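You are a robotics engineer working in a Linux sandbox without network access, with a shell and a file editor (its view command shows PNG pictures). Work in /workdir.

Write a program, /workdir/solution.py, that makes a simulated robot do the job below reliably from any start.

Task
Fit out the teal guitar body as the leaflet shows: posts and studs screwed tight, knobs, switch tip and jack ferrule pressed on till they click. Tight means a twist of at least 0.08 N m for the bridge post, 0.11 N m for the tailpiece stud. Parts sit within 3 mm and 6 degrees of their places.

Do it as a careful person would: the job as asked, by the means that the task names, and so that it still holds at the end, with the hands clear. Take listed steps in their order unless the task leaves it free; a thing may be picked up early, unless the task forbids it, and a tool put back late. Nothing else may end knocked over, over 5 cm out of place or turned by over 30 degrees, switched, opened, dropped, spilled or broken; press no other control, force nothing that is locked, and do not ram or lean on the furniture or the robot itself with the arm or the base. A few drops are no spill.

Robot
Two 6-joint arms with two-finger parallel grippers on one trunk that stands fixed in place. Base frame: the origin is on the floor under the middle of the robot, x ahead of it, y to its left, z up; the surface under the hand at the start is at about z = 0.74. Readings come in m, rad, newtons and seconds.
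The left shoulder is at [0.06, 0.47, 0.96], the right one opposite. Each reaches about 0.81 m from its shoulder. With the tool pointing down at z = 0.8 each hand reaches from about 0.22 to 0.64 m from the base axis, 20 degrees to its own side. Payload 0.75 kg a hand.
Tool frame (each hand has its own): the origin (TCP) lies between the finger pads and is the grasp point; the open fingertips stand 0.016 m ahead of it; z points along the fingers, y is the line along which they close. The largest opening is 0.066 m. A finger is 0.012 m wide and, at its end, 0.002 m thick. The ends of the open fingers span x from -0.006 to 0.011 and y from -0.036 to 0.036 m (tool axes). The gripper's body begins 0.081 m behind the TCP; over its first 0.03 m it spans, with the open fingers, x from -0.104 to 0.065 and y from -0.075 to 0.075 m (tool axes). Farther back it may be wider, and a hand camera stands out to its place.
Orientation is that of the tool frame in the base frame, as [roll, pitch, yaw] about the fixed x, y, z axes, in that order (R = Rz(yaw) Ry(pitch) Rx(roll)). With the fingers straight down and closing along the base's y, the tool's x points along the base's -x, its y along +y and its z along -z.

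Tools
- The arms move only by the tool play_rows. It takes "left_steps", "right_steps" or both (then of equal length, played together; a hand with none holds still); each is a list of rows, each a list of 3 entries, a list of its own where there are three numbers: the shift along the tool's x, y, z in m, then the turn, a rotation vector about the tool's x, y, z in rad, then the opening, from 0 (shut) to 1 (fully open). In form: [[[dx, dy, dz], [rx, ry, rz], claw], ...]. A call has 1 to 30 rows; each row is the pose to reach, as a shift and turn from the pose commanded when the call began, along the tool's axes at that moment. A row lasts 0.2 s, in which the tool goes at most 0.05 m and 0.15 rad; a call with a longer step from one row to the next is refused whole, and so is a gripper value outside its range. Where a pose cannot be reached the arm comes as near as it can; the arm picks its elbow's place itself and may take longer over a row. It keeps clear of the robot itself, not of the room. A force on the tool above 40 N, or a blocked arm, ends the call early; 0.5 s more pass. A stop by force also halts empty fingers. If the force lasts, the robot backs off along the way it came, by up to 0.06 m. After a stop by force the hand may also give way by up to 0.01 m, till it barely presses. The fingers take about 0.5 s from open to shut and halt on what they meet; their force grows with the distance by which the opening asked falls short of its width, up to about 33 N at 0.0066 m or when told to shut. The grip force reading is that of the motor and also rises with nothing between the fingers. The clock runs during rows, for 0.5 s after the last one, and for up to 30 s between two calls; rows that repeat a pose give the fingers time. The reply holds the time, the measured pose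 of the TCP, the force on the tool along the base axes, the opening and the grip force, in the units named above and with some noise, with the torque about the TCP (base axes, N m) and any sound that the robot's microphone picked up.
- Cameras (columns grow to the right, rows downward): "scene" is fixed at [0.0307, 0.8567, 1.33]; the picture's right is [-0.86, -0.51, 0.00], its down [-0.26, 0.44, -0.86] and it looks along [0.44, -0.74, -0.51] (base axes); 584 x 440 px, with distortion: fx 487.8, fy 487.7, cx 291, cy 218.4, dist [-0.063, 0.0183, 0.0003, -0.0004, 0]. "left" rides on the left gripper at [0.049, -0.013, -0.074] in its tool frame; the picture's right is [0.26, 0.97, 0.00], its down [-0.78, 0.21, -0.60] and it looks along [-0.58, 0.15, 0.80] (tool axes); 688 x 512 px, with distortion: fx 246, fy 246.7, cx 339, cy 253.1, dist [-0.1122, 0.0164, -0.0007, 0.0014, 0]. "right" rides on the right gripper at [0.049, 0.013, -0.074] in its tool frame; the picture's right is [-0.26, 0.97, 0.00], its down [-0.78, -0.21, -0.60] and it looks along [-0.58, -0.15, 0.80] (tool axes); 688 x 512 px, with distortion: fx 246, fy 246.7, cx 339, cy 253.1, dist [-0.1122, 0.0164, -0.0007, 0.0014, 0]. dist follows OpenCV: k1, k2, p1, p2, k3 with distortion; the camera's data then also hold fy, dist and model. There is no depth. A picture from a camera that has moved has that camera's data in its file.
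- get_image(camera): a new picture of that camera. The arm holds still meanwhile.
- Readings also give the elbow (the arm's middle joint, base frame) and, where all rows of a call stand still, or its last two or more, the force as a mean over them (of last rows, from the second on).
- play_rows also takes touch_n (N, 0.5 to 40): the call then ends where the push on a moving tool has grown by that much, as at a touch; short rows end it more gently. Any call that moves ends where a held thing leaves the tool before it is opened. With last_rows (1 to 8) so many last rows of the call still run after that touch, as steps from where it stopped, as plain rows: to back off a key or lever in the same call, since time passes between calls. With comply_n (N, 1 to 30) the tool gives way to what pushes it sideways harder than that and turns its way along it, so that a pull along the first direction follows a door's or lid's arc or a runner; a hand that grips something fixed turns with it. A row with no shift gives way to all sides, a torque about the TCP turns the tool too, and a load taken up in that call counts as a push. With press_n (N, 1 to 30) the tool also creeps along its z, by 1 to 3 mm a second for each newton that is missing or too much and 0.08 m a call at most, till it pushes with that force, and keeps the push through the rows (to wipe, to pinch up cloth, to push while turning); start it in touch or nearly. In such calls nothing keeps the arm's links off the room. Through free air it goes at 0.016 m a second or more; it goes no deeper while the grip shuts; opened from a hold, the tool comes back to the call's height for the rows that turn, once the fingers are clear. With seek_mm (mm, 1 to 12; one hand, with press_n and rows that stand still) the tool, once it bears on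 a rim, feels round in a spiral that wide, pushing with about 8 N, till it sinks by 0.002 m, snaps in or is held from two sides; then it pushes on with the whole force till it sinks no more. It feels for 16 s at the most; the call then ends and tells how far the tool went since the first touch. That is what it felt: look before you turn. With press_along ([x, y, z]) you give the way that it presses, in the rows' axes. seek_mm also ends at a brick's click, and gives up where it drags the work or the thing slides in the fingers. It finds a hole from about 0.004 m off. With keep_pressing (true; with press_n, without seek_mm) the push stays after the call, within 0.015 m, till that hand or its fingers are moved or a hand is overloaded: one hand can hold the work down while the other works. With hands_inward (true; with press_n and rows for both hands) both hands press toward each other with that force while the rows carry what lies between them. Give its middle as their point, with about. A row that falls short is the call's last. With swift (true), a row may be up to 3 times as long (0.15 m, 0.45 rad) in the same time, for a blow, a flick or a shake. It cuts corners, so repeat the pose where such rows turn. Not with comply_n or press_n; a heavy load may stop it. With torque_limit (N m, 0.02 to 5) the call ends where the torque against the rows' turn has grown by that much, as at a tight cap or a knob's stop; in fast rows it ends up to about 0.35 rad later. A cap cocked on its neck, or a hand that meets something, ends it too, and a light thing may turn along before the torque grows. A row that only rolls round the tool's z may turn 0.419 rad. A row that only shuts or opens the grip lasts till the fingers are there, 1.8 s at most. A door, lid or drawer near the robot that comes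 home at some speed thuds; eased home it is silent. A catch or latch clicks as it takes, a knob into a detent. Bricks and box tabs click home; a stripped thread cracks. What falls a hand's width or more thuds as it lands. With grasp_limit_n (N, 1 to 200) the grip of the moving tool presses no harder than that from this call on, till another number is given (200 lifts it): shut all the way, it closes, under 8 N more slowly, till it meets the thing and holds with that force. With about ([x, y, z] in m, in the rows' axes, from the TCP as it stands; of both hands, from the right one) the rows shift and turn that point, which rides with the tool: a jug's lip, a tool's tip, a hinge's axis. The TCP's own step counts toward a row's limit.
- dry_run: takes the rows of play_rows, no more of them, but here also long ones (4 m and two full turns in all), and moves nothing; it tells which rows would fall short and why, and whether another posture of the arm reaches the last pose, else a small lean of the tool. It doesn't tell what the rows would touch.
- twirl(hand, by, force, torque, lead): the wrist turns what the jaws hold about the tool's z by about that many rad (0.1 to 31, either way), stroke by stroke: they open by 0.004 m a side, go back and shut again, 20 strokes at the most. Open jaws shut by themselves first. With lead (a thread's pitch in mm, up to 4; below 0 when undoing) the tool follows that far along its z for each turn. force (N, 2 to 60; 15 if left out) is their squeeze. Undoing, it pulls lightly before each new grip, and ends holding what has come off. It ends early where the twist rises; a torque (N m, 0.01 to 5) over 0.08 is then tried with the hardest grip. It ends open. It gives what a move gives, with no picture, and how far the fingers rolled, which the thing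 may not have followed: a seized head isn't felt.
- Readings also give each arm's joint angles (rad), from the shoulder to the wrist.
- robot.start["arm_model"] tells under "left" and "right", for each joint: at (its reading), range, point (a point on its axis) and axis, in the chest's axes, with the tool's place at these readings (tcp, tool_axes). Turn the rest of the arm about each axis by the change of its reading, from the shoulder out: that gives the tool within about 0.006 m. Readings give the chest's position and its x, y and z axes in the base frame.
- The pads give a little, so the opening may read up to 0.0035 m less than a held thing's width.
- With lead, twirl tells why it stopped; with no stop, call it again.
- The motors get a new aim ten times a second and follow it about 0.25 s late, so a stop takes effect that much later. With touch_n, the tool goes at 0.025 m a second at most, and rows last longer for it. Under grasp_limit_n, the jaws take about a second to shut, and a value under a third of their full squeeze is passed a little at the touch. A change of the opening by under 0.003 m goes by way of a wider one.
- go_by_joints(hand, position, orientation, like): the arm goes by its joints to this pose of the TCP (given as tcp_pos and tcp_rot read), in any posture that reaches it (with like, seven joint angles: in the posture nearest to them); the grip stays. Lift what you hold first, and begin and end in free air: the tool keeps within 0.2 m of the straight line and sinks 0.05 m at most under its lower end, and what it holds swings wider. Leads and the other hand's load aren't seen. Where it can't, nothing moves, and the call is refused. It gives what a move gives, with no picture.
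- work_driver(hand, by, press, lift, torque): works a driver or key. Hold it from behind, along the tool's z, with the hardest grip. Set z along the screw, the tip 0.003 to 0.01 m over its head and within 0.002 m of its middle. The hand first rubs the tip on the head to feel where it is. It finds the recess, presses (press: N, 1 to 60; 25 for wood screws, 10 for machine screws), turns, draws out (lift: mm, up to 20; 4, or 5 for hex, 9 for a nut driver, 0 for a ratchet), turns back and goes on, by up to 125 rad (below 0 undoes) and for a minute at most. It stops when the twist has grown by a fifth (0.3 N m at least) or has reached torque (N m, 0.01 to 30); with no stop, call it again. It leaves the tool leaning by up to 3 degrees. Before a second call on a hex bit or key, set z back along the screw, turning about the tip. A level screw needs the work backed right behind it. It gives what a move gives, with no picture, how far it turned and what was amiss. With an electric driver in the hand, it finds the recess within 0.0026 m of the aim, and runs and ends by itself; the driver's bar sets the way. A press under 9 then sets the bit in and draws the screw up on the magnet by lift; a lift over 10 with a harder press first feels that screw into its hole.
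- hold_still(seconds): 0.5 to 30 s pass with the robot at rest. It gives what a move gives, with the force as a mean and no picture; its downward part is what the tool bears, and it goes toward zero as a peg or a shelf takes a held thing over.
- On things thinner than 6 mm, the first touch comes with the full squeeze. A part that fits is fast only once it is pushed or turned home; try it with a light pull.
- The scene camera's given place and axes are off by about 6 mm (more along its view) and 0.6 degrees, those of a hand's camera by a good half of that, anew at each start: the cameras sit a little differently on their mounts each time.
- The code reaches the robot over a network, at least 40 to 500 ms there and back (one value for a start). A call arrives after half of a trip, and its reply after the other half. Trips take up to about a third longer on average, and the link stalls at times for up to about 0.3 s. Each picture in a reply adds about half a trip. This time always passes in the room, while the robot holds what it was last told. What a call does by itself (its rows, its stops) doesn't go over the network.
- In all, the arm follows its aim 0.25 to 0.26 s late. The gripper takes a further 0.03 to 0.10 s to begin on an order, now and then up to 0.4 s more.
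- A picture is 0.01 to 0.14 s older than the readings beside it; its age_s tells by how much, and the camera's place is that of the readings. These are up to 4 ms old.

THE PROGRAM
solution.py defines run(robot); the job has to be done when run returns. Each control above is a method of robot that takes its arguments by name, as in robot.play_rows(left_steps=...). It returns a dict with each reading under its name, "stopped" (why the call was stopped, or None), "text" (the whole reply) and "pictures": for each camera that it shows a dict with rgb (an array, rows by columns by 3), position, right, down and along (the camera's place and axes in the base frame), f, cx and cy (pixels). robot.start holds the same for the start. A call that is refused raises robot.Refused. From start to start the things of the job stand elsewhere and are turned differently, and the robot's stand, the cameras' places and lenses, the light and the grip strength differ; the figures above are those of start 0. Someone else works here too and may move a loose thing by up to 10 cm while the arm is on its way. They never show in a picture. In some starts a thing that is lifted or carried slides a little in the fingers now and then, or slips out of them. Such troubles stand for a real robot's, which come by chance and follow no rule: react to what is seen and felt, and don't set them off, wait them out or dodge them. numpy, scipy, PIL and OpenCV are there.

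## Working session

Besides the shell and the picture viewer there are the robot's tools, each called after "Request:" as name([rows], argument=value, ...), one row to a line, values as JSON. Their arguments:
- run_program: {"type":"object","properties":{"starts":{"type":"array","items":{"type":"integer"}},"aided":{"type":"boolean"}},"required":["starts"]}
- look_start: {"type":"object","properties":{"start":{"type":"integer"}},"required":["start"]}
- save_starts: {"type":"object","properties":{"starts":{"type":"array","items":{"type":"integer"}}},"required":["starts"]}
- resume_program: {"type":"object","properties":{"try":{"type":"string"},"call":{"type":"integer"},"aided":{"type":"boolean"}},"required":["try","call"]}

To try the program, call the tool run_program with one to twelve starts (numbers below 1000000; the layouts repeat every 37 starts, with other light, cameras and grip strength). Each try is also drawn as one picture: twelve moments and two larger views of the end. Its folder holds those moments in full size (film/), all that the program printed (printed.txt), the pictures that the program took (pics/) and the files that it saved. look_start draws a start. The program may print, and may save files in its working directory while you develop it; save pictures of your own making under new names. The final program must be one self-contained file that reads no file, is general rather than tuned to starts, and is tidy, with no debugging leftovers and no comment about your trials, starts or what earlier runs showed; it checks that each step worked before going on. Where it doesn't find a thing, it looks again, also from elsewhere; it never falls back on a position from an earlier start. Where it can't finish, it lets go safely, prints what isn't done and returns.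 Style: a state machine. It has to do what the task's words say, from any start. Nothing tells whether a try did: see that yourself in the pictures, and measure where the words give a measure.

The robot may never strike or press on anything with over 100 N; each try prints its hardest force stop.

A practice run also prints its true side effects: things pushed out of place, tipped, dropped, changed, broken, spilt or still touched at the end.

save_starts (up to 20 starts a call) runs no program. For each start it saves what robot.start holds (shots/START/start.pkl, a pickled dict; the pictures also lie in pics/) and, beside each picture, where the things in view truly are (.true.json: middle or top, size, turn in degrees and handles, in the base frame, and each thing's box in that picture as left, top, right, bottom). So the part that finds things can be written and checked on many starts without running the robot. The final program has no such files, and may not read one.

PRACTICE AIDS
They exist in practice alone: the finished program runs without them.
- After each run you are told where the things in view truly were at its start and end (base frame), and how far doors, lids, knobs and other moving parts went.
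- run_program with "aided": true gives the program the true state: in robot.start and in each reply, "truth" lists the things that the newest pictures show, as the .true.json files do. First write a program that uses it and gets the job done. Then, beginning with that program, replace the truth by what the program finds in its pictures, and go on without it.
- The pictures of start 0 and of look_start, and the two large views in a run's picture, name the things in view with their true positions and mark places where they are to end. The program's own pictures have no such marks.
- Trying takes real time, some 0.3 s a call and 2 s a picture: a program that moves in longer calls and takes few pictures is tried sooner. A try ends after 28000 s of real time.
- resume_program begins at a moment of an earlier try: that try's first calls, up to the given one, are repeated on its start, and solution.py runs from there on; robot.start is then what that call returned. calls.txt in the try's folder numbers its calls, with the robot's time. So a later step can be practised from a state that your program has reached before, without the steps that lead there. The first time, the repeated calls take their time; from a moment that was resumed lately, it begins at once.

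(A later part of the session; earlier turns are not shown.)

```bash
cd /workdir/dev; cat src/c_body.py src/d_parts.py
```

```text
# ---------------------------------------------------------------- the guitar body

# The body's frame: the origin lies on its face between the bridge posts, x points to the neck.
TABLE = 0.74
FACE = TABLE + 45 * MM
POST_HOLES = [(0, 37), (0, -37)]
STUD_HOLES = [(-48, 41), (-48, -41)]
JACK_HOLE = (-134, -50)
VOLUME_POTS = [(-7, -90), (-37, -130)]
TONE_POTS = [(-80, -85), (-98, -125)]
GUARD_PINS = [(50, -70), (160, -75)]
SWITCH = (188, 84)
CAVITIES = [(53, 0), (138, 0)]
BODY_OUTLINE = np.array([
    (245.7, 39.6), (235.7, 41.9), (224.7, 45.7), (223.4, 54.6), (231.0, 64.2), (249.8, 75.3), (269.2, 83.6),
    (272.7, 96.0), (266.5, 107.4), (249.3, 117.1), (224.9, 123.1), (199.9, 123.9), (169.8, 117.6), (139.0, 106.5),
    (119.7, 98.4), (103.0, 96.2), (85.6, 98.8), (61.0, 110.8), (30.2, 128.4), (-0.1, 142.8), (-40.0, 152.1),
    (-80.0, 146.0), (-111.2, 128.3), (-136.0, 97.6), (-153.1, 58.4), (-162.3, 15.2), (-165.0, -25.1),
    (-161.4, -65.7), (-148.8, -104.3), (-126.8, -134.9), (-95.6, -153.5), (-50.1, -162.5), (-9.5, -156.7),
    (26.2, -141.0), (57.1, -120.2), (76.1, -109.5), (97.0, -104.6), (119.6, -107.7), (149.7, -115.0),
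    (185.0, -123.1), (214.9, -123.2), (238.7, -117.1), (251.7, -107.1), (254.3, -90.0), (232.8, -77.7),
    (212.2, -65.8), (204.2, -52.6), (207.4, -43.9), (225.0, -40.8), (244.9, -39.0)])


class BodyShape(Shape):
    ROUNDING = 3.9

    def __init__(self):
        super().__init__(spacing=3)
        way = np.r_[0, np.cumsum(norm(np.diff(BODY_OUTLINE, axis=0), axis=1))]
        curve, steps = CubicSpline(way, BODY_OUTLINE), np.arange(0, way[-1], 5.0)
        self.rim, self.rim_tangents = np.c_[curve(steps), 0 * steps], np.c_[5 * curve(steps, 1), 0 * steps]
        for at in POST_HOLES + STUD_HOLES:
            self.circle(6.7, 0.2, at).circle(4, 0.2, at, change=DARKER)
        self.circle(8.75, 0.2, JACK_HOLE).circle(6, 0.2, JACK_HOLE, change=DARKER)
        for at in CAVITIES:
            self.loop(rectangle((39.4, 71.3), at), 0)
        self.line((240, 27, 0), (176, 27, 0)).line((176, 27, 0), (176, -27, 0)).line((176, -27, 0), (240, -27, 0))
        angles = np.radians(np.arange(30, 360, 60))
        for at in VOLUME_POTS + TONE_POTS:
            self.loop(6.2 * np.c_[np.cos(angles), np.sin(angles)] + at, 2.35, 0.7)
            self.cone(2.85, (2.35, 11), at, (0.5, 1, 0.5))
        for at in GUARD_PINS:
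            self.cone(2.4, (0, 5.9), at, (0.5, 1, 0.5))
        squares = ([rectangle((40, 72), at) for at in CAVITIES] + [rectangle((72, 54), (212, 0))]
                   + [rectangle((14, 14), at) for at in POST_HOLES + STUD_HOLES + [JACK_HOLE]]
                   + [rectangle((6, 6), at) for at in self.rim[:, :2]])
        self.hollows = [np.c_[square, np.zeros(4)] * MM for square in squares]
        self.cone(5.8, (0, 3.9), SWITCH, (0.3, 0, 1)).cone(2, (3.9, 14.5), SWITCH, (0, 1, 0))

    def outlines(self, eye):
        """Adds the far part of the rounded rim, where it stands against the table."""
        outward = np.cross(self.rim_tangents, UP) / norm(self.rim_tangents, axis=1, keepdims=True)
        sight = eye / MM - self.rim
        view = np.c_[(sight * outward).sum(1), sight[:, 2] + self.ROUNDING]
        view /= norm(view, axis=1, keepdims=True)
        points = self.rim + self.ROUNDING * (outward * (view[:, 1:] - 1) - UP * (view[:, :1] + 1))
        far = view[:, 0] < -0.02
        return super().outlines(eye) + [self.rows(points[far], self.rim_tangents[far], 0.3, TEALER)]


def depth_in_body(points):
    """How far points of the body's frame lie inside its outline, in mm."""
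    outline = BODY_OUTLINE.astype(np.float32)
    return np.array([cv2.pointPolygonTest(outline, (x / MM, y / MM), True) for x, y, _ in points])


def cover(maps, points, signs, pose):
    """The level pose, searched widely around the given one, at which the maps best match the points' signs."""
    for step, count in ((16 * MM, 14), (6 * MM, 3), (2 * MM, 3)):
        steps = np.arange(-count, count + 1) * step
        shifts = np.array([(x, y, 0) for x in steps for y in steps])[:, None]
        turned = [pose @ spun(3 * turn) for turn in steps if abs(turn) < 0.1]
        scores = np.array([sum(sample(values, shot.project(apply(each, points) + shifts)) @ signs
                               for shot, values in maps) for each in turned])
        turn, shift = np.unravel_index(scores.argmax(), scores.shape)
        pose = shifted(turned[turn], shifts[shift, 0])
    return pose


def cover_teal(shot, pose):
    grid = np.array([(x, y, 0) for x in range(-210, 330, 12) for y in range(-210, 210, 12)]) * MM
    depth = depth_in_body(grid)
    keep = (depth > -40) & ~((abs(grid[:, 1]) < 50 * MM) & (grid[:, 0] > 28 * MM))
    teal = np.where((shot.image[..., 1] < -8) & (shot.image[..., 2] < 0), 1, -1).astype(np.float32) * shot.free
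    return cover([(shot, teal)], grid[keep], np.sign(depth[keep]), pose)


def on_leaflet(across, up):
    """A point of the leaning leaflet, from the middle of its lower edge."""
    return np.array([0.5 * up, across, 2 + 0.866 * up]) * MM


def find_leaflet(shots, body):
    """Lays the white margin of the leaflet onto the shots."""
    pairs = [((y, 9), (y, 0), (-12 * MM, 0, 0)) for y in range(-200, 201, 16)]
    pairs += [((side * 203, up), (side * 226, up), 0) for side in (1, -1) for up in range(10, 290, 14)]
    points = np.array([(on_leaflet(*inner), on_leaflet(*outer) + off) for inner, outer, off in pairs]).reshape(-1, 3)
    whiteness = [shot.image[..., 0] - 3 * norm(shot.image[..., 1:], axis=2) for shot in shots]
    maps = [(shot, np.clip(white - 100, -60, 60) * shot.free) for shot, white in zip(shots, whiteness)]
    return cover(maps, points, np.tile([1, -1], len(pairs)), frame((body[0, 3] + 0.25, body[1, 3], TABLE)))


def search_body(shot, guess, pivot):
    """Fits the body to a shot whose camera is known only roughly."""
    start, best, dice = cover_teal(shot, guess), Fit(guess), np.random.default_rng(0)
    for attempt in range(16):
        scatter = dice.normal(size=6) * (4 * MM, 4 * MM, 10 * MM, 0.04, 0.04, 0.02) * min(attempt, 1)
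        rough = fit_shape([shot], BODY, twisted(start, scatter), looseness(20, 6), (16, 16, 12, 9, 6, 6, 4, 3))
        fit = fit_shape([shot], BODY, rough.pose, looseness(20, 6), (3, 2, 1.5), pivot)
        best = max(best, fit, key=lambda each: each.support)
        if best.support > 0.78:
            break
    return best


BODY = BodyShape()


# ---------------------------------------------------------------- calibration

class Calibration:
    """A Kalman filter over the body's place and the errors of both arms.

    An arm's errors are its joints' offsets, the twist of its base, the twist of its hand,
    the stretch of its two long links and the give of its forearm.
    """

    ARM = np.array([25, 6, 7, 50, 45, 45, 1.5, 1.5, 0.5, 4, 4, 1, 0.3, 0.3, 0.9, 2, 2, 2, 2.5, 2.5, 40]) * 1e-3
    BODY = np.array([0.1, 0.1, 0.0002, 0.3])
    UNMODELLED = np.diag(np.repeat([0.25 * MM, 0.001], 3) ** 2)
    PLACES = {"left": slice(4, 25), "right": slice(25, 46)}

    def __init__(self, body):
        self.state = np.r_[body[:3, 3], yaw_of(body), np.zeros(42)]
        self.spread = np.diag(np.r_[self.BODY, self.ARM, self.ARM] ** 2)

    def body(self, state=None):
        state = self.state if state is None else state
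        return frame(state[:3], rot_z(state[3]))

    def true_pose(self, arm, read, state=None):
        errors = (self.state if state is None else state)[self.PLACES[arm.name]]
        q = arm.linkage.joints(read)
        tool, points, axes = arm.linkage.chain(q)
        offsets = errors[:6] + np.eye(6)[3] * errors[20] * np.cross(tool[:3, 3] - points[3], axes[3])[2]
        pose = twisted(arm.linkage.tool(q + offsets) @ inverse(tool) @ read, errors[6:12], points[0])
        pose = shifted(pose, errors[18:20] @ np.diff(points[1:4], axis=0))
        return pose @ frame(errors[12:15], rot(errors[15:18]))

    def read_pose(self, arm, true):
        read = true
        for _ in range(5):
            read = read @ inverse(self.true_pose(arm, read)) @ true
        return read

    def misfit(self, arm, read, seen, state):
        """The twist from the modelled tool to the tool that sees the body so, and its slopes."""
        def twist(values):
            return twist_between(self.true_pose(arm, read, values), self.body(values) @ inverse(seen))
        here = twist(state)
        return here, np.array([twist(state + step) - here for step in np.eye(len(state)) * 1e-6]).T / 1e-6

    def doubt(self, arm, read):
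        """The covariance of the body's pose against the tool, about the tool's origin."""
        seen = inverse(self.true_pose(arm, read)) @ self.body()
        slopes = self.misfit(arm, read, seen, self.state)[1]
        return slopes @ self.spread @ slopes.T + self.UNMODELLED

    def learn(self, arm, read, seen, information):
        """Takes in the body's pose as it was seen in the tool's frame."""
        noise, state = 3 * np.linalg.inv(information + looseness(100, 30)) + self.UNMODELLED, self.state
        for _ in range(3):
            misfit, slopes = self.misfit(arm, read, seen, state)
            gain = self.spread @ slopes.T @ np.linalg.inv(slopes @ self.spread @ slopes.T + noise)
            state = self.state - gain @ (misfit + slopes @ (self.state - state))
        kept = np.eye(len(state)) - gain @ slopes
        self.state, self.spread = state, kept @ self.spread @ kept.T + gain @ noise @ gain.T
        self.spread[self.PLACES[arm.name], self.PLACES[arm.name]] += np.diag((0.004 * self.ARM) ** 2)

    def loosen_body(self, distance):
        self.spread[:4, :4] += np.diag(np.array([1, 1, 0, 5]) * distance) ** 2


# ---------------------------------------------------------------- the parts

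@dataclass
class Grip:
    """Where the fingertips go on a part (mm), its width there, and the heading of the tool's x."""
    point: tuple
    width: float
    heading: float = 0.0
    cost: float = 0.0
    seats: bool = True          # whether the part can be seated when held so
    spins: bool = False         # whether it is held on the wrist's axis instead of amid the pads


@dataclass(eq=False)
class Kind:
    name: str
    shape: Shape
    face: float                 # the height in mm of the level edges by which it is spotted
    period: float               # the turn after which it looks the same; 0 for a round part
    grips: list
    support: float              # the share of its edges that a clear sighting confirms
    light: tuple = (0, 9)       # the range of its brightness against its surroundings
    yellow: tuple = (-9, 9)     # the range of its yellowness
    shelf: float = TABLE        # the height on which it is laid out
    rests: tuple = ()           # the tilts in degrees at which it can lie when it has fallen over

    @cached_property
    def height(self):
        return self.shape.corners[:, 2].max()

    @cached_property
    def radius(self):
        return norm(self.shape.corners[:, :2], axis=1).max()

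    @cached_property
    def middle(self):
        return UP * self.height / 2

    @cached_property
    def filling(self):
        """Points all through the solid."""
        corners = self.shape.corners
        points = np.random.default_rng(0).uniform(corners.min(0), corners.max(0), (1500, 3))
        return points[self.shape.holds(points, -0.4)][:250]

    @cached_property
    def turns(self):
        """The turns that leave it as it was."""
        return np.array([spun(angle) for angle in np.arange(0, 2 * np.pi - 1e-6, self.period or np.pi / 12)])

    def resting(self, tilt):
        """Its pose at a tilt, on a floor at zero and with its middle over the origin."""
        axes = rot_y(tilt)
        return frame((-(axes @ self.middle)[0], 0, -(self.shape.corners @ axes[2]).min()), axes)


def pickup_shape(dot_weight):
    shape = Shape().box((37.6, 69.6), (0, 24), weights=(0.4, 0.4, 0)).loop(rectangle((36.4, 67.8)), 24.8)
    for x in (-9, 9):
        for y in np.arange(-2.5, 3) * 10.3:
            shape.circle(2.35, 25, (x, y), dot_weight)
    return shape


def ring_shape():
    shape, outside, window = Shape(), rectangle((46.7, 89.7)), rectangle((39.2, 71.2))
    for side in (1, -1):
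        shape.box((3.75, 89.7), (0, 8), (side * 21.475, 0), (0, 0, 0))
        shape.box((46.7, 9.25), (0, 8), (0, side * 40.225), (0, 0, 0))
    for corner in outside:
        shape.line((*corner, 0), (*corner, 8), 0.4)
    return shape.loop(outside, 8).loop(outside, 0, 0.4).loop(window, 8).loop(window, 0, 0.4)


def bridge_shape():
    shape = Shape().box((13.1, 91.1), (0, 9.7), weights=(0.3, 0.3, 1))
    for k in np.arange(-2.5, 3):
        shape.box((5.2, 8.4), (9.7, 12.5), (1.4 * k, 10.25 * k), (0.4, 0, 0.2))
    return shape.circle(3.1, 9.7, (0, 37), 2).circle(3.1, 9.7, (0, -37), 2)


def tailpiece_shape():
    shape = Shape().box((17.9, 101.7), (0, 4.6), weights=(1, 1, 0.7)).box((16.4, 57.6), (4.6, 11.3), (0, 0), (0.2, 0.3, 0.5))
    return shape.circle(4.9, 4.6, (0, 41)).circle(4.9, 4.6, (0, -41))


def guard_shape():
    outline = [(-72.1, 23.7), (-75.6, 3.6), (-76.9, -6.3), (-76, -12.6), (-72.9, -18.2), (-66.3, -21.5), (-57.1, -21.8),
               (-47.1, -19.7), (-37.2, -17.3), (-25.7, -16), (-14.2, -15.5), (-2.8, -16.1), (8.6, -17.4), (20.1, -19.7),
               (31.5, -22), (42.9, -23.5), (54.3, -24.1), (64.3, -22.9), (70.3, -20.1), (74.9, -15.6), (77.3, -9.1),
               (77.3, -2.1), (74.6, 7.7), (68.3, 23.7)]
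    shape = Shape(spacing=2).box((154, 47.5), (0, 2.9), weights=(0, 0, 0)).loop(outline, 3, change=BRIGHTER)
    return shape.circle(2.6, 3, (-55, 2.5), 2).circle(2.6, 3, (55, -2.5), 2)


def knob_shape():
    return Shape().cone((12.1, 11.1), (0, 15), weights=(0.7, 1, 0.8)).circle(7.6, 15.4)


def post_shape():
    shape = Shape().cone(3.4, (0, 11), weights=(0.2, 0.5, 0)).cone(9.6, (11, 18.6), weights=(0.2, 0.3, 1))
    return shape.cone(2.2, (18.6, 28.8), weights=(0, 0.7, 0.7))


def stud_shape():
    shape = Shape().cone(3.9, (0, 16.8), weights=(0.5, 1, 0))
    return shape.cone(8.4, (16.8, 30.7), weights=(1, 1, 0)).circle(8.1, 31)


def ferrule_shape():
    shape = Shape().cone(5.8, (0, 12), weights=(0.2, 0.3, 0))
    return shape.cone(9.6, (12, 20.2), weights=(0.2, 0.3, 1)).circle(2.8, 20.2, change=DARKER)


def tip_shape():
    shape = Shape().cone((4.3, 5.35), (0, 12), weights=(1, 1, 0)).cone((5.35, 4.6), (12, 15.5), weights=(0, 1, 0.4))
    return shape.cone((4.6, 2.8), (15.5, 17.6), weights=(0, 1, 0.4))


def washer_shape():
    return Shape().cone(16.7, (0, 1.6), weights=(0.2, 0, 1)).circle(6.4, 1.6)


def rack_shape():
    shape = Shape(spacing=3).box((34, 170), (0, 20), weights=(0.3, 0, 0.4))
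    for y in (-66, -22, 22, 66):
        shape.circle(4.2, 20, (0, y), 2, DARKER)
    return shape


def tray_shape():
    """The tray with its holders, in the frame of the pickguard that lies on it."""
    shape = Shape().box((172, 142), (-17, -11), (0, -40)).box((11, 64), (-11, 0), (-36, -2))
    shape.box((11, 64), (-11, 0), (36, -2)).cone(12, (-11, 3), (53, -80))
    return shape.cone(4, (-11, 5), (0, -80)).cone(9, (-11, -1), (-58, -80))


def bar_grips(width, z, offset):
    return [Grip((0, y, z), width, np.pi / 2, abs(y) / 20) for y in (0, -offset, offset)]


SILVERY, GOLDEN = (-9, 0.17), (0.33, 9)
POST = Kind("bridge post", post_shape(), 18.6, 0, [Grip((0, 0, 12.5), 19)], 0.75, yellow=SILVERY, rests=(61, 90, 126))
STUD = Kind("tailpiece stud", stud_shape(), 31, 0, [Grip((0, 0, 20), 17)], 0.75, yellow=GOLDEN, rests=(90, 150, 180))
FERRULE = Kind("jack ferrule", ferrule_shape(), 20.2, 0, [Grip((0, 0, 14), 20)], 0.75, yellow=SILVERY,
               rests=(72, 90, 180))
TIP = Kind("switch tip", tip_shape(), 15.5, 0, [Grip((0, 0, 6), 10)], 0.55, (0.75, 9), (-9, 0.35), rests=(85,))
VOLUME_KNOB = Kind("amber knob", knob_shape(), 15, 0, [Grip((0, 0, 4), 24)], 0.75, yellow=GOLDEN, rests=(94, 180))
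TONE_KNOB = Kind("black knob", knob_shape(), 15, 0, [Grip((0, 0, 4), 24)], 0.75, (0, 0.8), (-9, 0.25), rests=(94, 180))
WASHER = Kind("switch washer", washer_shape(), 1.6, 0, [Grip((0, 0, -1.3), 33)], 0.8, (0.95, 9), shelf=TABLE + 16 * MM)
GUARD = Kind("pickguard", guard_shape(), 3, 2 * np.pi, [Grip((-12, 4, -0.6), 39, turn) for turn in (0, np.pi)], 0.8,
             shelf=TABLE + 17 * MM)
BLACK_PICKUP = Kind("black pickup", pickup_shape(0.6), 25, np.pi, bar_grips(38, 17.5, 22), 0.65, (0, 0.6))
SILVER_PICKUP = Kind("silver pickup", pickup_shape(0.1), 25, np.pi, bar_grips(38, 17.5, 22), 0.6, (0.7, 9), SILVERY)
RING = Kind("pickup ring", ring_shape(), 8, np.pi,
            bar_grips(47, 2, 30) + [Grip((0, y, 2), 9, 0, 2, False) for y in (-40.3, 40.3)], 0.8, (0.85, 9))
BRIDGE = Kind("bridge", bridge_shape(), 9.7, np.pi, bar_grips(14, 2.5, 24), 0.75, yellow=(-9, 0.3))
TAILPIECE = Kind("tailpiece", tailpiece_shape(), 4.6, np.pi, bar_grips(18, 2.5, 20), 0.65, yellow=GOLDEN)
RACK = Kind("rack", rack_shape(), 20, np.pi, [], 0.7)
TRAY = tray_shape()


class Fixing(Enum):
    LAID = auto()       # it only lies in its place
    GUIDED = auto()     # it slides into or over something
    PRESSED = auto()
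    SCREWED = auto()


@dataclass(eq=False)
class Step:
    """A part's place on the body, and the heights (mm) of its base where it meets its seat and when it is home."""
    kind: Kind
    at: tuple
    entry: float
    home: float
    fixing: Fixing
    torque: float = 0.0
    turning: Grip = None

    def seat(self, height=None):
        return frame(np.array([*self.at, self.home if height is None else height]) * MM)


LEAFLET = [
    *(Step(POST, at, 0, -11, Fixing.SCREWED, 0.08, Grip((0, 0, 13), 19, spins=True)) for at in POST_HOLES),
    Step(TAILPIECE, np.mean(STUD_HOLES, 0), 0, 0, Fixing.LAID),
    *(Step(STUD, at, 4.6, -12.2, Fixing.SCREWED, 0.11, Grip((0, 0, 25.5), 17, spins=True)) for at in STUD_HOLES),
    Step(BRIDGE, np.mean(POST_HOLES, 0), 17.8, 7.6, Fixing.GUIDED),
    Step(BLACK_PICKUP, CAVITIES[0], 0, -15, Fixing.GUIDED),
    Step(SILVER_PICKUP, CAVITIES[1], 0, -15, Fixing.GUIDED),
    *(Step(RING, at, 9.5, 0, Fixing.GUIDED) for at in CAVITIES),
    Step(GUARD, np.mean(GUARD_PINS, 0), 5.9, 0, Fixing.GUIDED),
    Step(FERRULE, JACK_HOLE, 0, -11.5, Fixing.PRESSED),
    Step(WASHER, SWITCH, 3.9, 0, Fixing.GUIDED),
    Step(TIP, SWITCH, 14.5, 4, Fixing.PRESSED),
    *(Step(TONE_KNOB, at, 11.5, 2.3, Fixing.PRESSED) for at in TONE_POTS),
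    *(Step(VOLUME_KNOB, at, 11.5, 2.3, Fixing.PRESSED) for at in VOLUME_POTS),
]


# ---------------------------------------------------------------- spotting parts

class Patch:
    """A level rectangle of the room as a raster of square millimetres."""

    def __init__(self, low, high):
        self.low = np.array(low, float)
        self.size = tuple(cv2.getOptimalDFTSize(int(n)) for n in (np.array(high) - low) / MM)

    def points(self, height):
        cells = np.moveaxis(np.indices(self.size), 0, -1)
        return np.dstack([self.low + cells * MM, np.full(self.size, height)])

    def views(self, shots, height):
        """Each shot laid onto the patch, with a weight for every cell."""
        points = self.points(height).astype(np.float32)
        for shot in shots:
            pixels, sight = shot.project(points), shot.camera[:3, 3] - points
            seen = cv2.erode(shot.shows(pixels).astype(np.uint8), np.ones((5, 5)))
            yield sample(shot.image, pixels), (seen * (sight[..., 2] / (sight ** 2).sum(2)) ** 4).astype(np.float32)

    def edge_field(self, shots, height):
        """The edges on which the shots agree at this height, as complex numbers with the doubled direction."""
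        total, weights = 0, 3.0
        for image, weight in self.views(shots, height):
            image = cv2.GaussianBlur(image, (0, 0), 0.7)
            slopes = cv2.Sobel(image, -1, 0, 1) / 8 + 1j * cv2.Sobel(image, -1, 1, 0) / 8
            edges = (slopes ** 2).sum(2)
            total, weights = total + weight * edges / (abs(edges) + 4.0 ** 2), weights + weight
        return total / weights


def spot(shots, patch, kind, floor, tilt, count):
    """The likeliest poses of parts of a kind at a tilt, by matching their edges as seen from above."""
    rest = kind.resting(tilt)
    table = kind.shape.edges(apply(inverse(rest), UP))
    points, tangents, weights = apply(rest, table[:, :3]), table[:, 3:6] @ rest[:3, :3].T, table[:, 9]
    level = np.median(points[:, 2]) if tilt else kind.face * MM
    weights = weights > 0 if tilt else weights * (abs(points[:, 2] - level) < 0.6 * MM)
    spectrum = fft2(patch.edge_field(shots, floor + level).astype(np.complex64))
    best, yaws = np.zeros(patch.size, np.float32), np.zeros(patch.size)
    span = 2 * np.pi if np.sin(tilt) > 0.1 else kind.period
    for yaw in np.arange(0, span + 1e-6, 2.5 * MM / norm(points[:, :2], axis=1).max()):
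        cells = (points @ rot_z(yaw).T / MM).round().astype(int)
        normals = (tangents[:, 1] - 1j * tangents[:, 0]) * np.exp(1j * yaw)
        template = np.zeros(patch.size, np.complex64)
        np.add.at(template, (cells[:, 0], cells[:, 1]), weights * normals ** 2 / (abs(normals) + 1e-9))
        score = ifft2(spectrum * fft2(template).conj()).real / (weights @ abs(normals))
        yaws[score > best] = yaw
        best = np.maximum(best, score).astype(np.float32)
    peaks = np.argwhere((best == cv2.dilate(best, np.ones((13, 13)))) & (best > 0.08))
    peaks = sorted(map(tuple, peaks), key=lambda cell: -best[cell])[:count]
    return [frame((*(patch.low + np.array(cell) * MM), floor), rot_z(yaws[cell])) @ rest for cell in peaks]


def colour_at(shots, points):
    """The median colour of some points over the shots that show them."""
    colours = [sample(shot.image, pixels)[shot.shows(pixels)] for shot in shots for pixels in [shot.project(points)]]
    colours = np.concatenate(colours)
    return np.median(colours, axis=0) + (1, 0, 0) if len(colours) else np.array([1.0, 0, 0])


def colour_misfit(shots, kind, pose):
    """How far the colour at a pose lies outside the ranges of a kind."""
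    outer = kind.filling[norm(kind.filling[:, :2], axis=1) > (0 if kind.period else 0.7 * kind.radius)]
    light, _, yellow = colour_at(shots, apply(pose, outer))
    beside = colour_at(shots, pose[:3, 3] + around(kind.radius + 15 * MM))[0]
    return sum(abs(value - np.clip(value, *limits))
               for value, limits in ((light / beside, kind.light), (yellow / light, kind.yellow)))


def around(radius, count=16):
    angles = np.arange(count) * 2 * np.pi / count
    return radius * np.c_[np.cos(angles), np.sin(angles), 0 * angles]
```

```bash
cd /workdir/dev; cat src/e_arm.py src/f_bench.py
```

```text
# ---------------------------------------------------------------- the arms

DOWN = np.diag([-1.0, 1, -1])
PAD_END = np.array([FINGER_OFFSET, 0, FINGERTIP])


class Arm:
    """Moves one hand through true poses and takes its pictures."""

    STIFFNESS = np.array([600, 290, 280, 250, 110, 35.0])
    CLOSE_ENOUGH = np.array([0.5, 1.5, 1.5, 1, 1, 2]) * 1e-3
    LONGEST = 0.6

    def __init__(self, robot, readings, calibration, name):
        self.robot, self.readings, self.calibration, self.name = robot, readings, calibration, name
        self.side = 1 if name == "left" else -1
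        shoulder = np.add(readings["chest position"], readings["arm_model"][name]["point"][1])
        self.linkage = Linkage(shoulder.round(3))
        self.command, self.opening = self.read(), FULL_GAP
        self.mount = inverse(self.read()) @ camera_of(readings["pictures"][name])

    def reading(self, what):
        return np.array(self.readings[f"{self.name}_{what}"], float)

    def read(self):
        return frame(self.reading("tcp_pos"), Rotation.from_euler("xyz", self.reading("tcp_rot")).as_matrix())

    @property
    def pose(self):
        return self.calibration.true_pose(self, self.read())

    @property
    def gap(self):
        return float(self.reading("finger_gap"))

    def joints(self, pose=None):
        """The joint angles as they read now, or as they would read at a true pose."""
        if pose is None:
            return self.linkage.joints(self.read())
        wrist = self.linkage.wrist(pose)
        pose = shifted(pose, wrist * (1, 1, 0) * min(0, self.LONGEST / norm(wrist) - 1))
        return self.linkage.joints(self.calibration.read_pose(self, pose))

    def strain(self, poses):
        """How awkward poses are for the arm; infinite where they are out of its range."""
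        q, stretch = self.linkage.joints(poses), self.linkage.stretch(poses)
        shares = np.maximum(0, [(stretch - 0.57) / 0.026, (0.24 - stretch) / 0.08, (abs(q[..., 3]) - 1.2) / 1.2,
                                (0.6 - q[..., 4]) / 0.3, (q[..., 4] - 1.85) / 0.22, (abs(q[..., 5]) - 2.3) / 0.58])
        return np.where(shares.max(0) < 1, (shares ** 2).sum(0) + 0.1 * abs(q[..., 5]), np.inf)

    def over(self, point, yaw=None, lean=0.0):
        """The pose that points down at a point, leaning away from the shoulder."""
        x, y, _ = point - self.linkage.shoulder
        outward, yaw = np.arctan2(y, x), -0.26 * self.side if yaw is None else yaw
        return frame(point, rot_z(outward) @ rot_y(-lean) @ rot_z(yaw - outward) @ DOWN)

    def call(self, control, **arguments):
        reply = getattr(self.robot, control)(**arguments)
        self.readings.update(reply)
        return reply

    def picture(self):
        return Shot(self.robot.get_image(camera=self.name)["pictures"][self.name])

    def look(self):
        shot, pose = self.picture(), self.pose
        shot.camera = pose @ self.mount
        return without_hand(shot, pose, self.gap)

    def find_mount(self):
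        """Finds the camera's place on the hand from the outline of the open fingers."""
        shot = self.picture()
        shot.camera = self.mount
        fit = fit_shape([shot], finger_shape(self.gap), np.eye(4), looseness(5, 0.22),
                        (30, 20, 12, 7, 4, 2, 1.5), self.mount[:3, 3])
        if fit.support > 0.85:
            self.mount = inverse(fit.pose) @ self.mount
        return fit.support > 0.85

    def lags(self, q):
        """By how much an aim must lead each joint: against its weight, and against its friction."""
        tool, points, _ = self.linkage.chain(q)
        reach, forearm = norm((points[3] + tool[:3, 3] - 2 * points[0])[:2]) / 2, norm((points[3] - points[2])[:2])
        return (np.array([0, -0.04 * reach, -0.03 * forearm, 0, 0, 0]),
                np.array([0.0015, 0.003 + 0.021 * reach, 0.005, 0.002, 0.002, 0.002]))

    def aim(self, pose, push=0.0, sinking=1):
        """The command with which the hand sinks (or rises) to a pose and bears down there with a force."""
        q = self.joints(pose)
        weight, friction = self.lags(q)
        give = push * self.linkage.jacobian(q)[2] / self.STIFFNESS
        return self.linkage.tool(q + weight + sinking * friction * np.eye(6)[1] - give)

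    def play(self, commands, **options):
        """Leads the command through the given ones; tells whether it got to the end."""
        for first in range(0, len(commands), 30):
            steps = [inverse(self.command) @ command for command in commands[first:first + 30]]
            rows = [[step[:3, 3].tolist(), rot_vector(step[:3, :3]).tolist(), self.opening / FULL_GAP] for step in steps]
            if self.call("play_rows", **{f"{self.name}_steps": rows}, **options)["stopped"]:
                self.command = self.read()
                return False
            self.command = commands[first + len(steps) - 1]
        return True

    def slide(self, *commands, step=30 * MM, **options):
        """Leads the command along straight lines."""
        rows = []
        for start, end in zip((self.command, *commands), commands):
            twist = twist_between(start, end)
            count = int(max(norm(twist[:3]) / step, norm(twist[3:]) / 0.145)) + 1
            rows += [twisted(start, twist * k / count) for k in range(1, count)] + [end]
        return self.play(rows, **options)

    def nudge(self, pose):
        """Goes straight to a near pose, aiming past it by what the joints will lag."""
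        goal, now, aimed = self.joints(pose), self.joints(), self.linkage.joints(self.command)
        (weight, friction), way = self.lags(goal), goal - now
        lead = np.maximum(np.sign(way) * (aimed - now - self.lags(now)[0]), 0.7 * friction)
        far = np.clip(abs(way) / 0.05, 0, 1)
        lead = np.sign(way) * ((1 - far) * np.minimum(lead, friction + 0.015) + far * friction)
        aim = np.where(abs(way) > self.CLOSE_ENOUGH, goal + weight + lead, aimed)
        return self.slide(self.linkage.tool(aim), step=8 * MM)

    def miss(self, pose, point=PAD_END):
        """The twist that is left from the tool to a pose, taken at a point of the tool."""
        return twist_between(self.pose @ frame(point), pose @ frame(point))

    def settle(self, pose, level, height, tries=5):
        for _ in range(tries):
            miss = self.miss(pose)
            if norm(miss[:2]) < level and abs(miss[2]) < height or not self.nudge(pose):
                break

    def rise(self, by, step=12 * MM):
        return self.slide(self.aim(shifted(self.pose, UP * by), sinking=-1), step=step)

    def swing(self, pose):
        """Goes by the joints, through free air."""
        goal = self.joints(pose)
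        weight, friction = self.lags(goal)
        q = goal + weight + friction * np.sign(goal - self.joints())
        command, s = self.linkage.tool(q), -self.side
        reply = self.call("go_by_joints", hand=self.name, position=command[:3, 3].tolist(),
                          orientation=Rotation.from_matrix(command[:3, :3]).as_euler("xyz").tolist(),
                          like=[s * q[0], q[1], 0.0, q[2], s * q[3], q[4], s * q[5]])
        self.command = self.read() if reply["stopped"] else command

    def grip(self, opening, **options):
        self.opening = float(np.clip(opening, 0, FULL_GAP))
        return self.play([self.command], **options)

    def travel(self, goal, relief, points, margin):
        """Goes up, across and down to a pose, so that the tool's points clear the relief by a margin."""
        start, shares = self.pose, np.linspace(0, 1, 81)
        first, last = self.linkage.joints(start), self.linkage.joints(goal)
        path = np.array([self.linkage.tool(first + share * (last - first)) for share in shares])
        path[:, :3, 3] = start[:3, 3] + shares[:, None] * (goal - start)[:3, 3]
        turn = max(norm(twist_between(a, b)[3:]) for a, b in zip(path, path[1:]))
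        stride = int(np.clip(min(0.135 / (turn + 1e-6), 80 * 36 * MM / (norm((goal - start)[:3, 3]) + 1e-6)), 1, 80))
        path[:, 2, 3] += np.maximum(0, relief.overlap(points, path) + margin)
        path[:, 2, 3] = maximum_filter1d(path[:, 2, 3], 4 * stride + 1)
        rising = [self.aim(path[0], sinking=-1)] * (2 if path[0, 2, 3] > start[2, 3] + 5 * MM else 0)
        across = [self.aim(pose, sinking=0) for pose in path[::-stride][::-1]]
        sinking = [self.aim(shifted(goal, UP * height)) for height in np.array([60, 35, 18, 7, 0]) * MM
                   if height <= path[-1, 2, 3] - goal[2, 3] + 1e-6]
        return self.slide(*rising, *across, across[-1], *sinking, step=45 * MM)


def camera_of(picture):
    left, _, right = np.linalg.svd(np.array([picture["right"], picture["down"], picture["along"]], float).T)
    return frame(picture["position"], left @ right)


# ---------------------------------------------------------------- room for the hands

class Relief:
    """The height of everything on the table, as a raster, and widened by several margins."""

    LOW, CELL, SIZE = np.array([0.0, -0.9]), 1.5 * MM, (700, 1200)
    MARGINS = {1: 30.0, 2: 1.5, 4: 0.4, 7: 0.15}    # cells, and the cost of coming that near

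    def __init__(self):
        self.heights = np.full(self.SIZE, TABLE, np.float32)

    def cells(self, points):
        return np.clip(((points[..., :2] - self.LOW) / self.CELL).round().astype(np.int32), 0, np.subtract(self.SIZE, 1))

    def add(self, points, convex=True):
        """Raises the area within the points to the highest of them."""
        cells = self.cells(points)
        (top, left), (bottom, right) = cells.min(0), cells.max(0) + 1
        outline = np.ascontiguousarray((cells - (top, left))[:, ::-1], np.int32)
        area = np.zeros((bottom - top, right - left), np.float32)
        cv2.fillPoly(area, [cv2.convexHull(outline) if convex else outline], float(points[:, 2].max()))
        self.heights[top:bottom, left:right] = np.maximum(self.heights[top:bottom, left:right], area)

    @cached_property
    def layers(self):
        discs = [cv2.getStructuringElement(cv2.MORPH_ELLIPSE, (2 * n + 1, 2 * n + 1)) for n in self.MARGINS]
        return np.dstack([cv2.dilate(self.heights, disc) for disc in discs])

    def depths(self, points, poses):
        """For each pose and margin, how deep the deepest of the points lies."""
        placed = points @ np.swapaxes(poses[:, :3, :3], 1, 2) + poses[:, None, :3, 3]
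        cells = self.cells(placed)
        return (self.layers[cells[..., 0], cells[..., 1]] - placed[..., 2:].astype(np.float32)).max(1)

    def overlap(self, points, poses):
        return self.depths(points, poses)[:, -1]

    def cost(self, points, poses):
        """The fingertips may just reach the floor; anything deeper counts."""
        return np.clip(self.depths(points, poses) / MM - 2, 0, 1) @ list(self.MARGINS.values())


def hand_points(opening):
    """Points on the lower side of a hand, in the tool's frame."""
    corners = np.array([[(4.9, 0, 16), (-4.9, 0, 16), (-4.9, 2, 16), (4.9, 2, 16)],
                        [(21, 4.5, -38), (-24.5, 5.3, -38), (-18, 26, -38), (21, 26, -38)]], float)
    corners = np.concatenate([corners, (corners + np.roll(corners, 1, 1)) / 2], 1)
    finger = np.concatenate([corners[0] + share * (corners[1] - corners[0]) for share in np.linspace(0, 1, 7) ** 1.5])
    finger = finger * MM + (FINGER_OFFSET, opening / 2, 0)
    housing = [(x, y, -72) for x in (-108, -70, -35, 0, 35) for y in (-78, -40, 0, 40, 78) if x > -50 or abs(y) < 50]
    housing += [(68, y, -64) for y in (-35, 0, 35)]
    return np.r_[finger, finger * (1, -1, 1), np.array(housing) * MM]


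# ---------------------------------------------------------------- what is known of the bench

@dataclass(eq=False)
class Part:
    kind: Kind
    pose: np.ndarray
    step: Step = None       # set once the part is home

    @property
    def middle(self):
        return apply(self.pose, self.kind.middle)

    def solids(self):
        return list(self.kind.shape.solids(self.pose))


def tidied(kind, pose):
    """An almost upright pose made level; a lying round part turned so that its y is level."""
    if tilt_of(pose) < 0.1:
        return frame(apply(pose, kind.middle) - kind.middle, rot_z(yaw_of(pose)))
    if kind.period:
        return pose
    return frame(pose[:3, 3], rot_z(np.arctan2(pose[1, 2], pose[0, 2])) @ rot_y(tilt_of(pose)))


class Bench:
    """The body, the parts and the fixtures, as the cameras have found them."""

    SIDES = {"left": (GUARD, WASHER, VOLUME_KNOB, TONE_KNOB, FERRULE, TIP),
             "right": (RACK, RING, BRIDGE, TAILPIECE, BLACK_PICKUP, SILVER_PICKUP, POST, STUD)}

    def __init__(self, robot):
        self.readings = dict(robot.start)
        self.calibration = Calibration(frame((0.47, 0.08, FACE), rot_z(-np.pi / 2)))
        self.arms = [Arm(robot, self.readings, self.calibration, name) for name in self.SIDES]
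        self.parts, self.decoys = [], []
        self.fixtures = []      # convex clouds of points

    @property
    def body(self):
        return self.calibration.body()

    def missing(self, kind):
        return max(1, sum(step.kind is kind for step in LEAFLET)) - sum(part.kind is kind for part in self.parts)

    def floors(self, points):
        """The height of the table or of the body's face under some points."""
        return np.where(depth_in_body(apply(inverse(self.body), points)) > 0, FACE, TABLE)

    def solids(self, but=None):
        return [solid for part in self.parts if part is not but for solid in part.solids()]

    def relief(self, but=None):
        relief = Relief()
        relief.add(apply(self.body, BODY.rim * MM), convex=False)
        for solid in [*BODY.solids(self.body), *self.fixtures, *self.solids(but)]:
            relief.add(solid)
        return relief

    def add_leaflet(self, shots):
        stand = find_leaflet(shots, self.body)
        self.fixtures.append(apply(stand, np.array(list(product((0, 150), (-214, 214), [3]))) * MM))
        for up in range(0, 300, 15):
            strip = [on_leaflet(*corner) - (5 * MM, 0, 0) for corner in product((-217, 217), (up, up + 15))]
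            self.fixtures.append(apply(stand, np.array(strip)))

    def find_body(self, arm):
        """Finds the body with an arm whose errors are not known yet."""
        fit = search_body(arm.look(), self.body, arm.pose[:3, 3])
        if fit.support > 0.7:
            self.calibration.learn(arm, arm.read(), inverse(arm.pose) @ fit.pose, fit.information)
        return fit.support > 0.7

    def look(self, arm, reaches=(4, 2.5, 1.5, 1.5)):
        """Takes a shot, and improves the calibration by what it shows of the body."""
        shot, tool = arm.look(), arm.pose
        clear = shot.without([solid for solid in self.solids() if solid[:, 2].max() > FACE])
        prior = np.linalg.inv(25 * self.calibration.doubt(arm, arm.read()))
        fit = fit_shape([clear], BODY, self.body, prior, reaches, tool[:3, 3])
        if fit.support > 0.65 and fit.length > 200:
            self.calibration.learn(arm, arm.read(), inverse(tool) @ fit.pose, fit.information)
            shot.camera = arm.pose @ arm.mount
        return shot

    def sightings(self, shots, patch, kind, floor, tilt):
        """Parts that the shots seem to show on a floor, each with its merit."""
        prior = looseness((3, 3, 1.5), 8) if tilt else looseness((3, 3, 1), (0.3, 0.3, 3))
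        for guess in spot(shots, patch, kind, floor, np.radians(tilt), 10 if kind is TIP else 4):
            fit = fit_shape(shots, kind.shape, guess, prior, (3, 2, 1.5), apply(guess, kind.middle))
            part = Part(kind, tidied(kind, fit.pose))
            known = any(decoy.kind is kind and apart(decoy.pose, part.pose) < 5 * MM
                        and decoy.pose[:3, 2] @ part.pose[:3, 2] > 0.9 for decoy in self.decoys)
            if not known and (self.floors(part.middle[None])[0] == FACE) == (floor == FACE):
                yield fit.support / kind.support - 2 * colour_misfit(shots, kind, fit.pose) - 0.1 * bool(tilt), part

    def search(self, shots, patch, kind, floors):
        """Adds the missing parts of a kind that the shots show."""
        shots = [shot.without([*BODY.solids(self.body), *self.fixtures, *self.solids()], 1) for shot in shots]
        sightings, found = [], []
        for tilt, floor in product((0, *kind.rests), floors):
            sightings += self.sightings(shots, patch, kind, floor, tilt)
            found = []
            for merit, part in sorted(sightings, key=lambda sighting: -sighting[0]):
                if merit > 0.65 and all(norm(part.middle - other.middle) > 22 * MM for _, other in found):
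                    found.append((merit, part))
            found = found[:self.missing(kind)]
            if len(found) == self.missing(kind) and all(merit > 0.9 for merit, _ in found):
                break
        self.parts += [part for _, part in found]

    def confirm(self, shot, part):
        """Corrects a loose part's pose by a close shot; tells whether it is there."""
        kind, lying = part.kind, tilt_of(part.pose) > 0.1
        prior = looseness((2.5, 2.5, 1), 5 if lying else (0.3, 0.3, 2))
        fit = search_shape([shot], kind.shape, part.pose, prior, 0.9 * kind.support, pivot=part.middle)
        if fit.support > 0.62 * kind.support:
            part.pose = tidied(kind, fit.pose)
        return fit.support > 0.62 * kind.support
```

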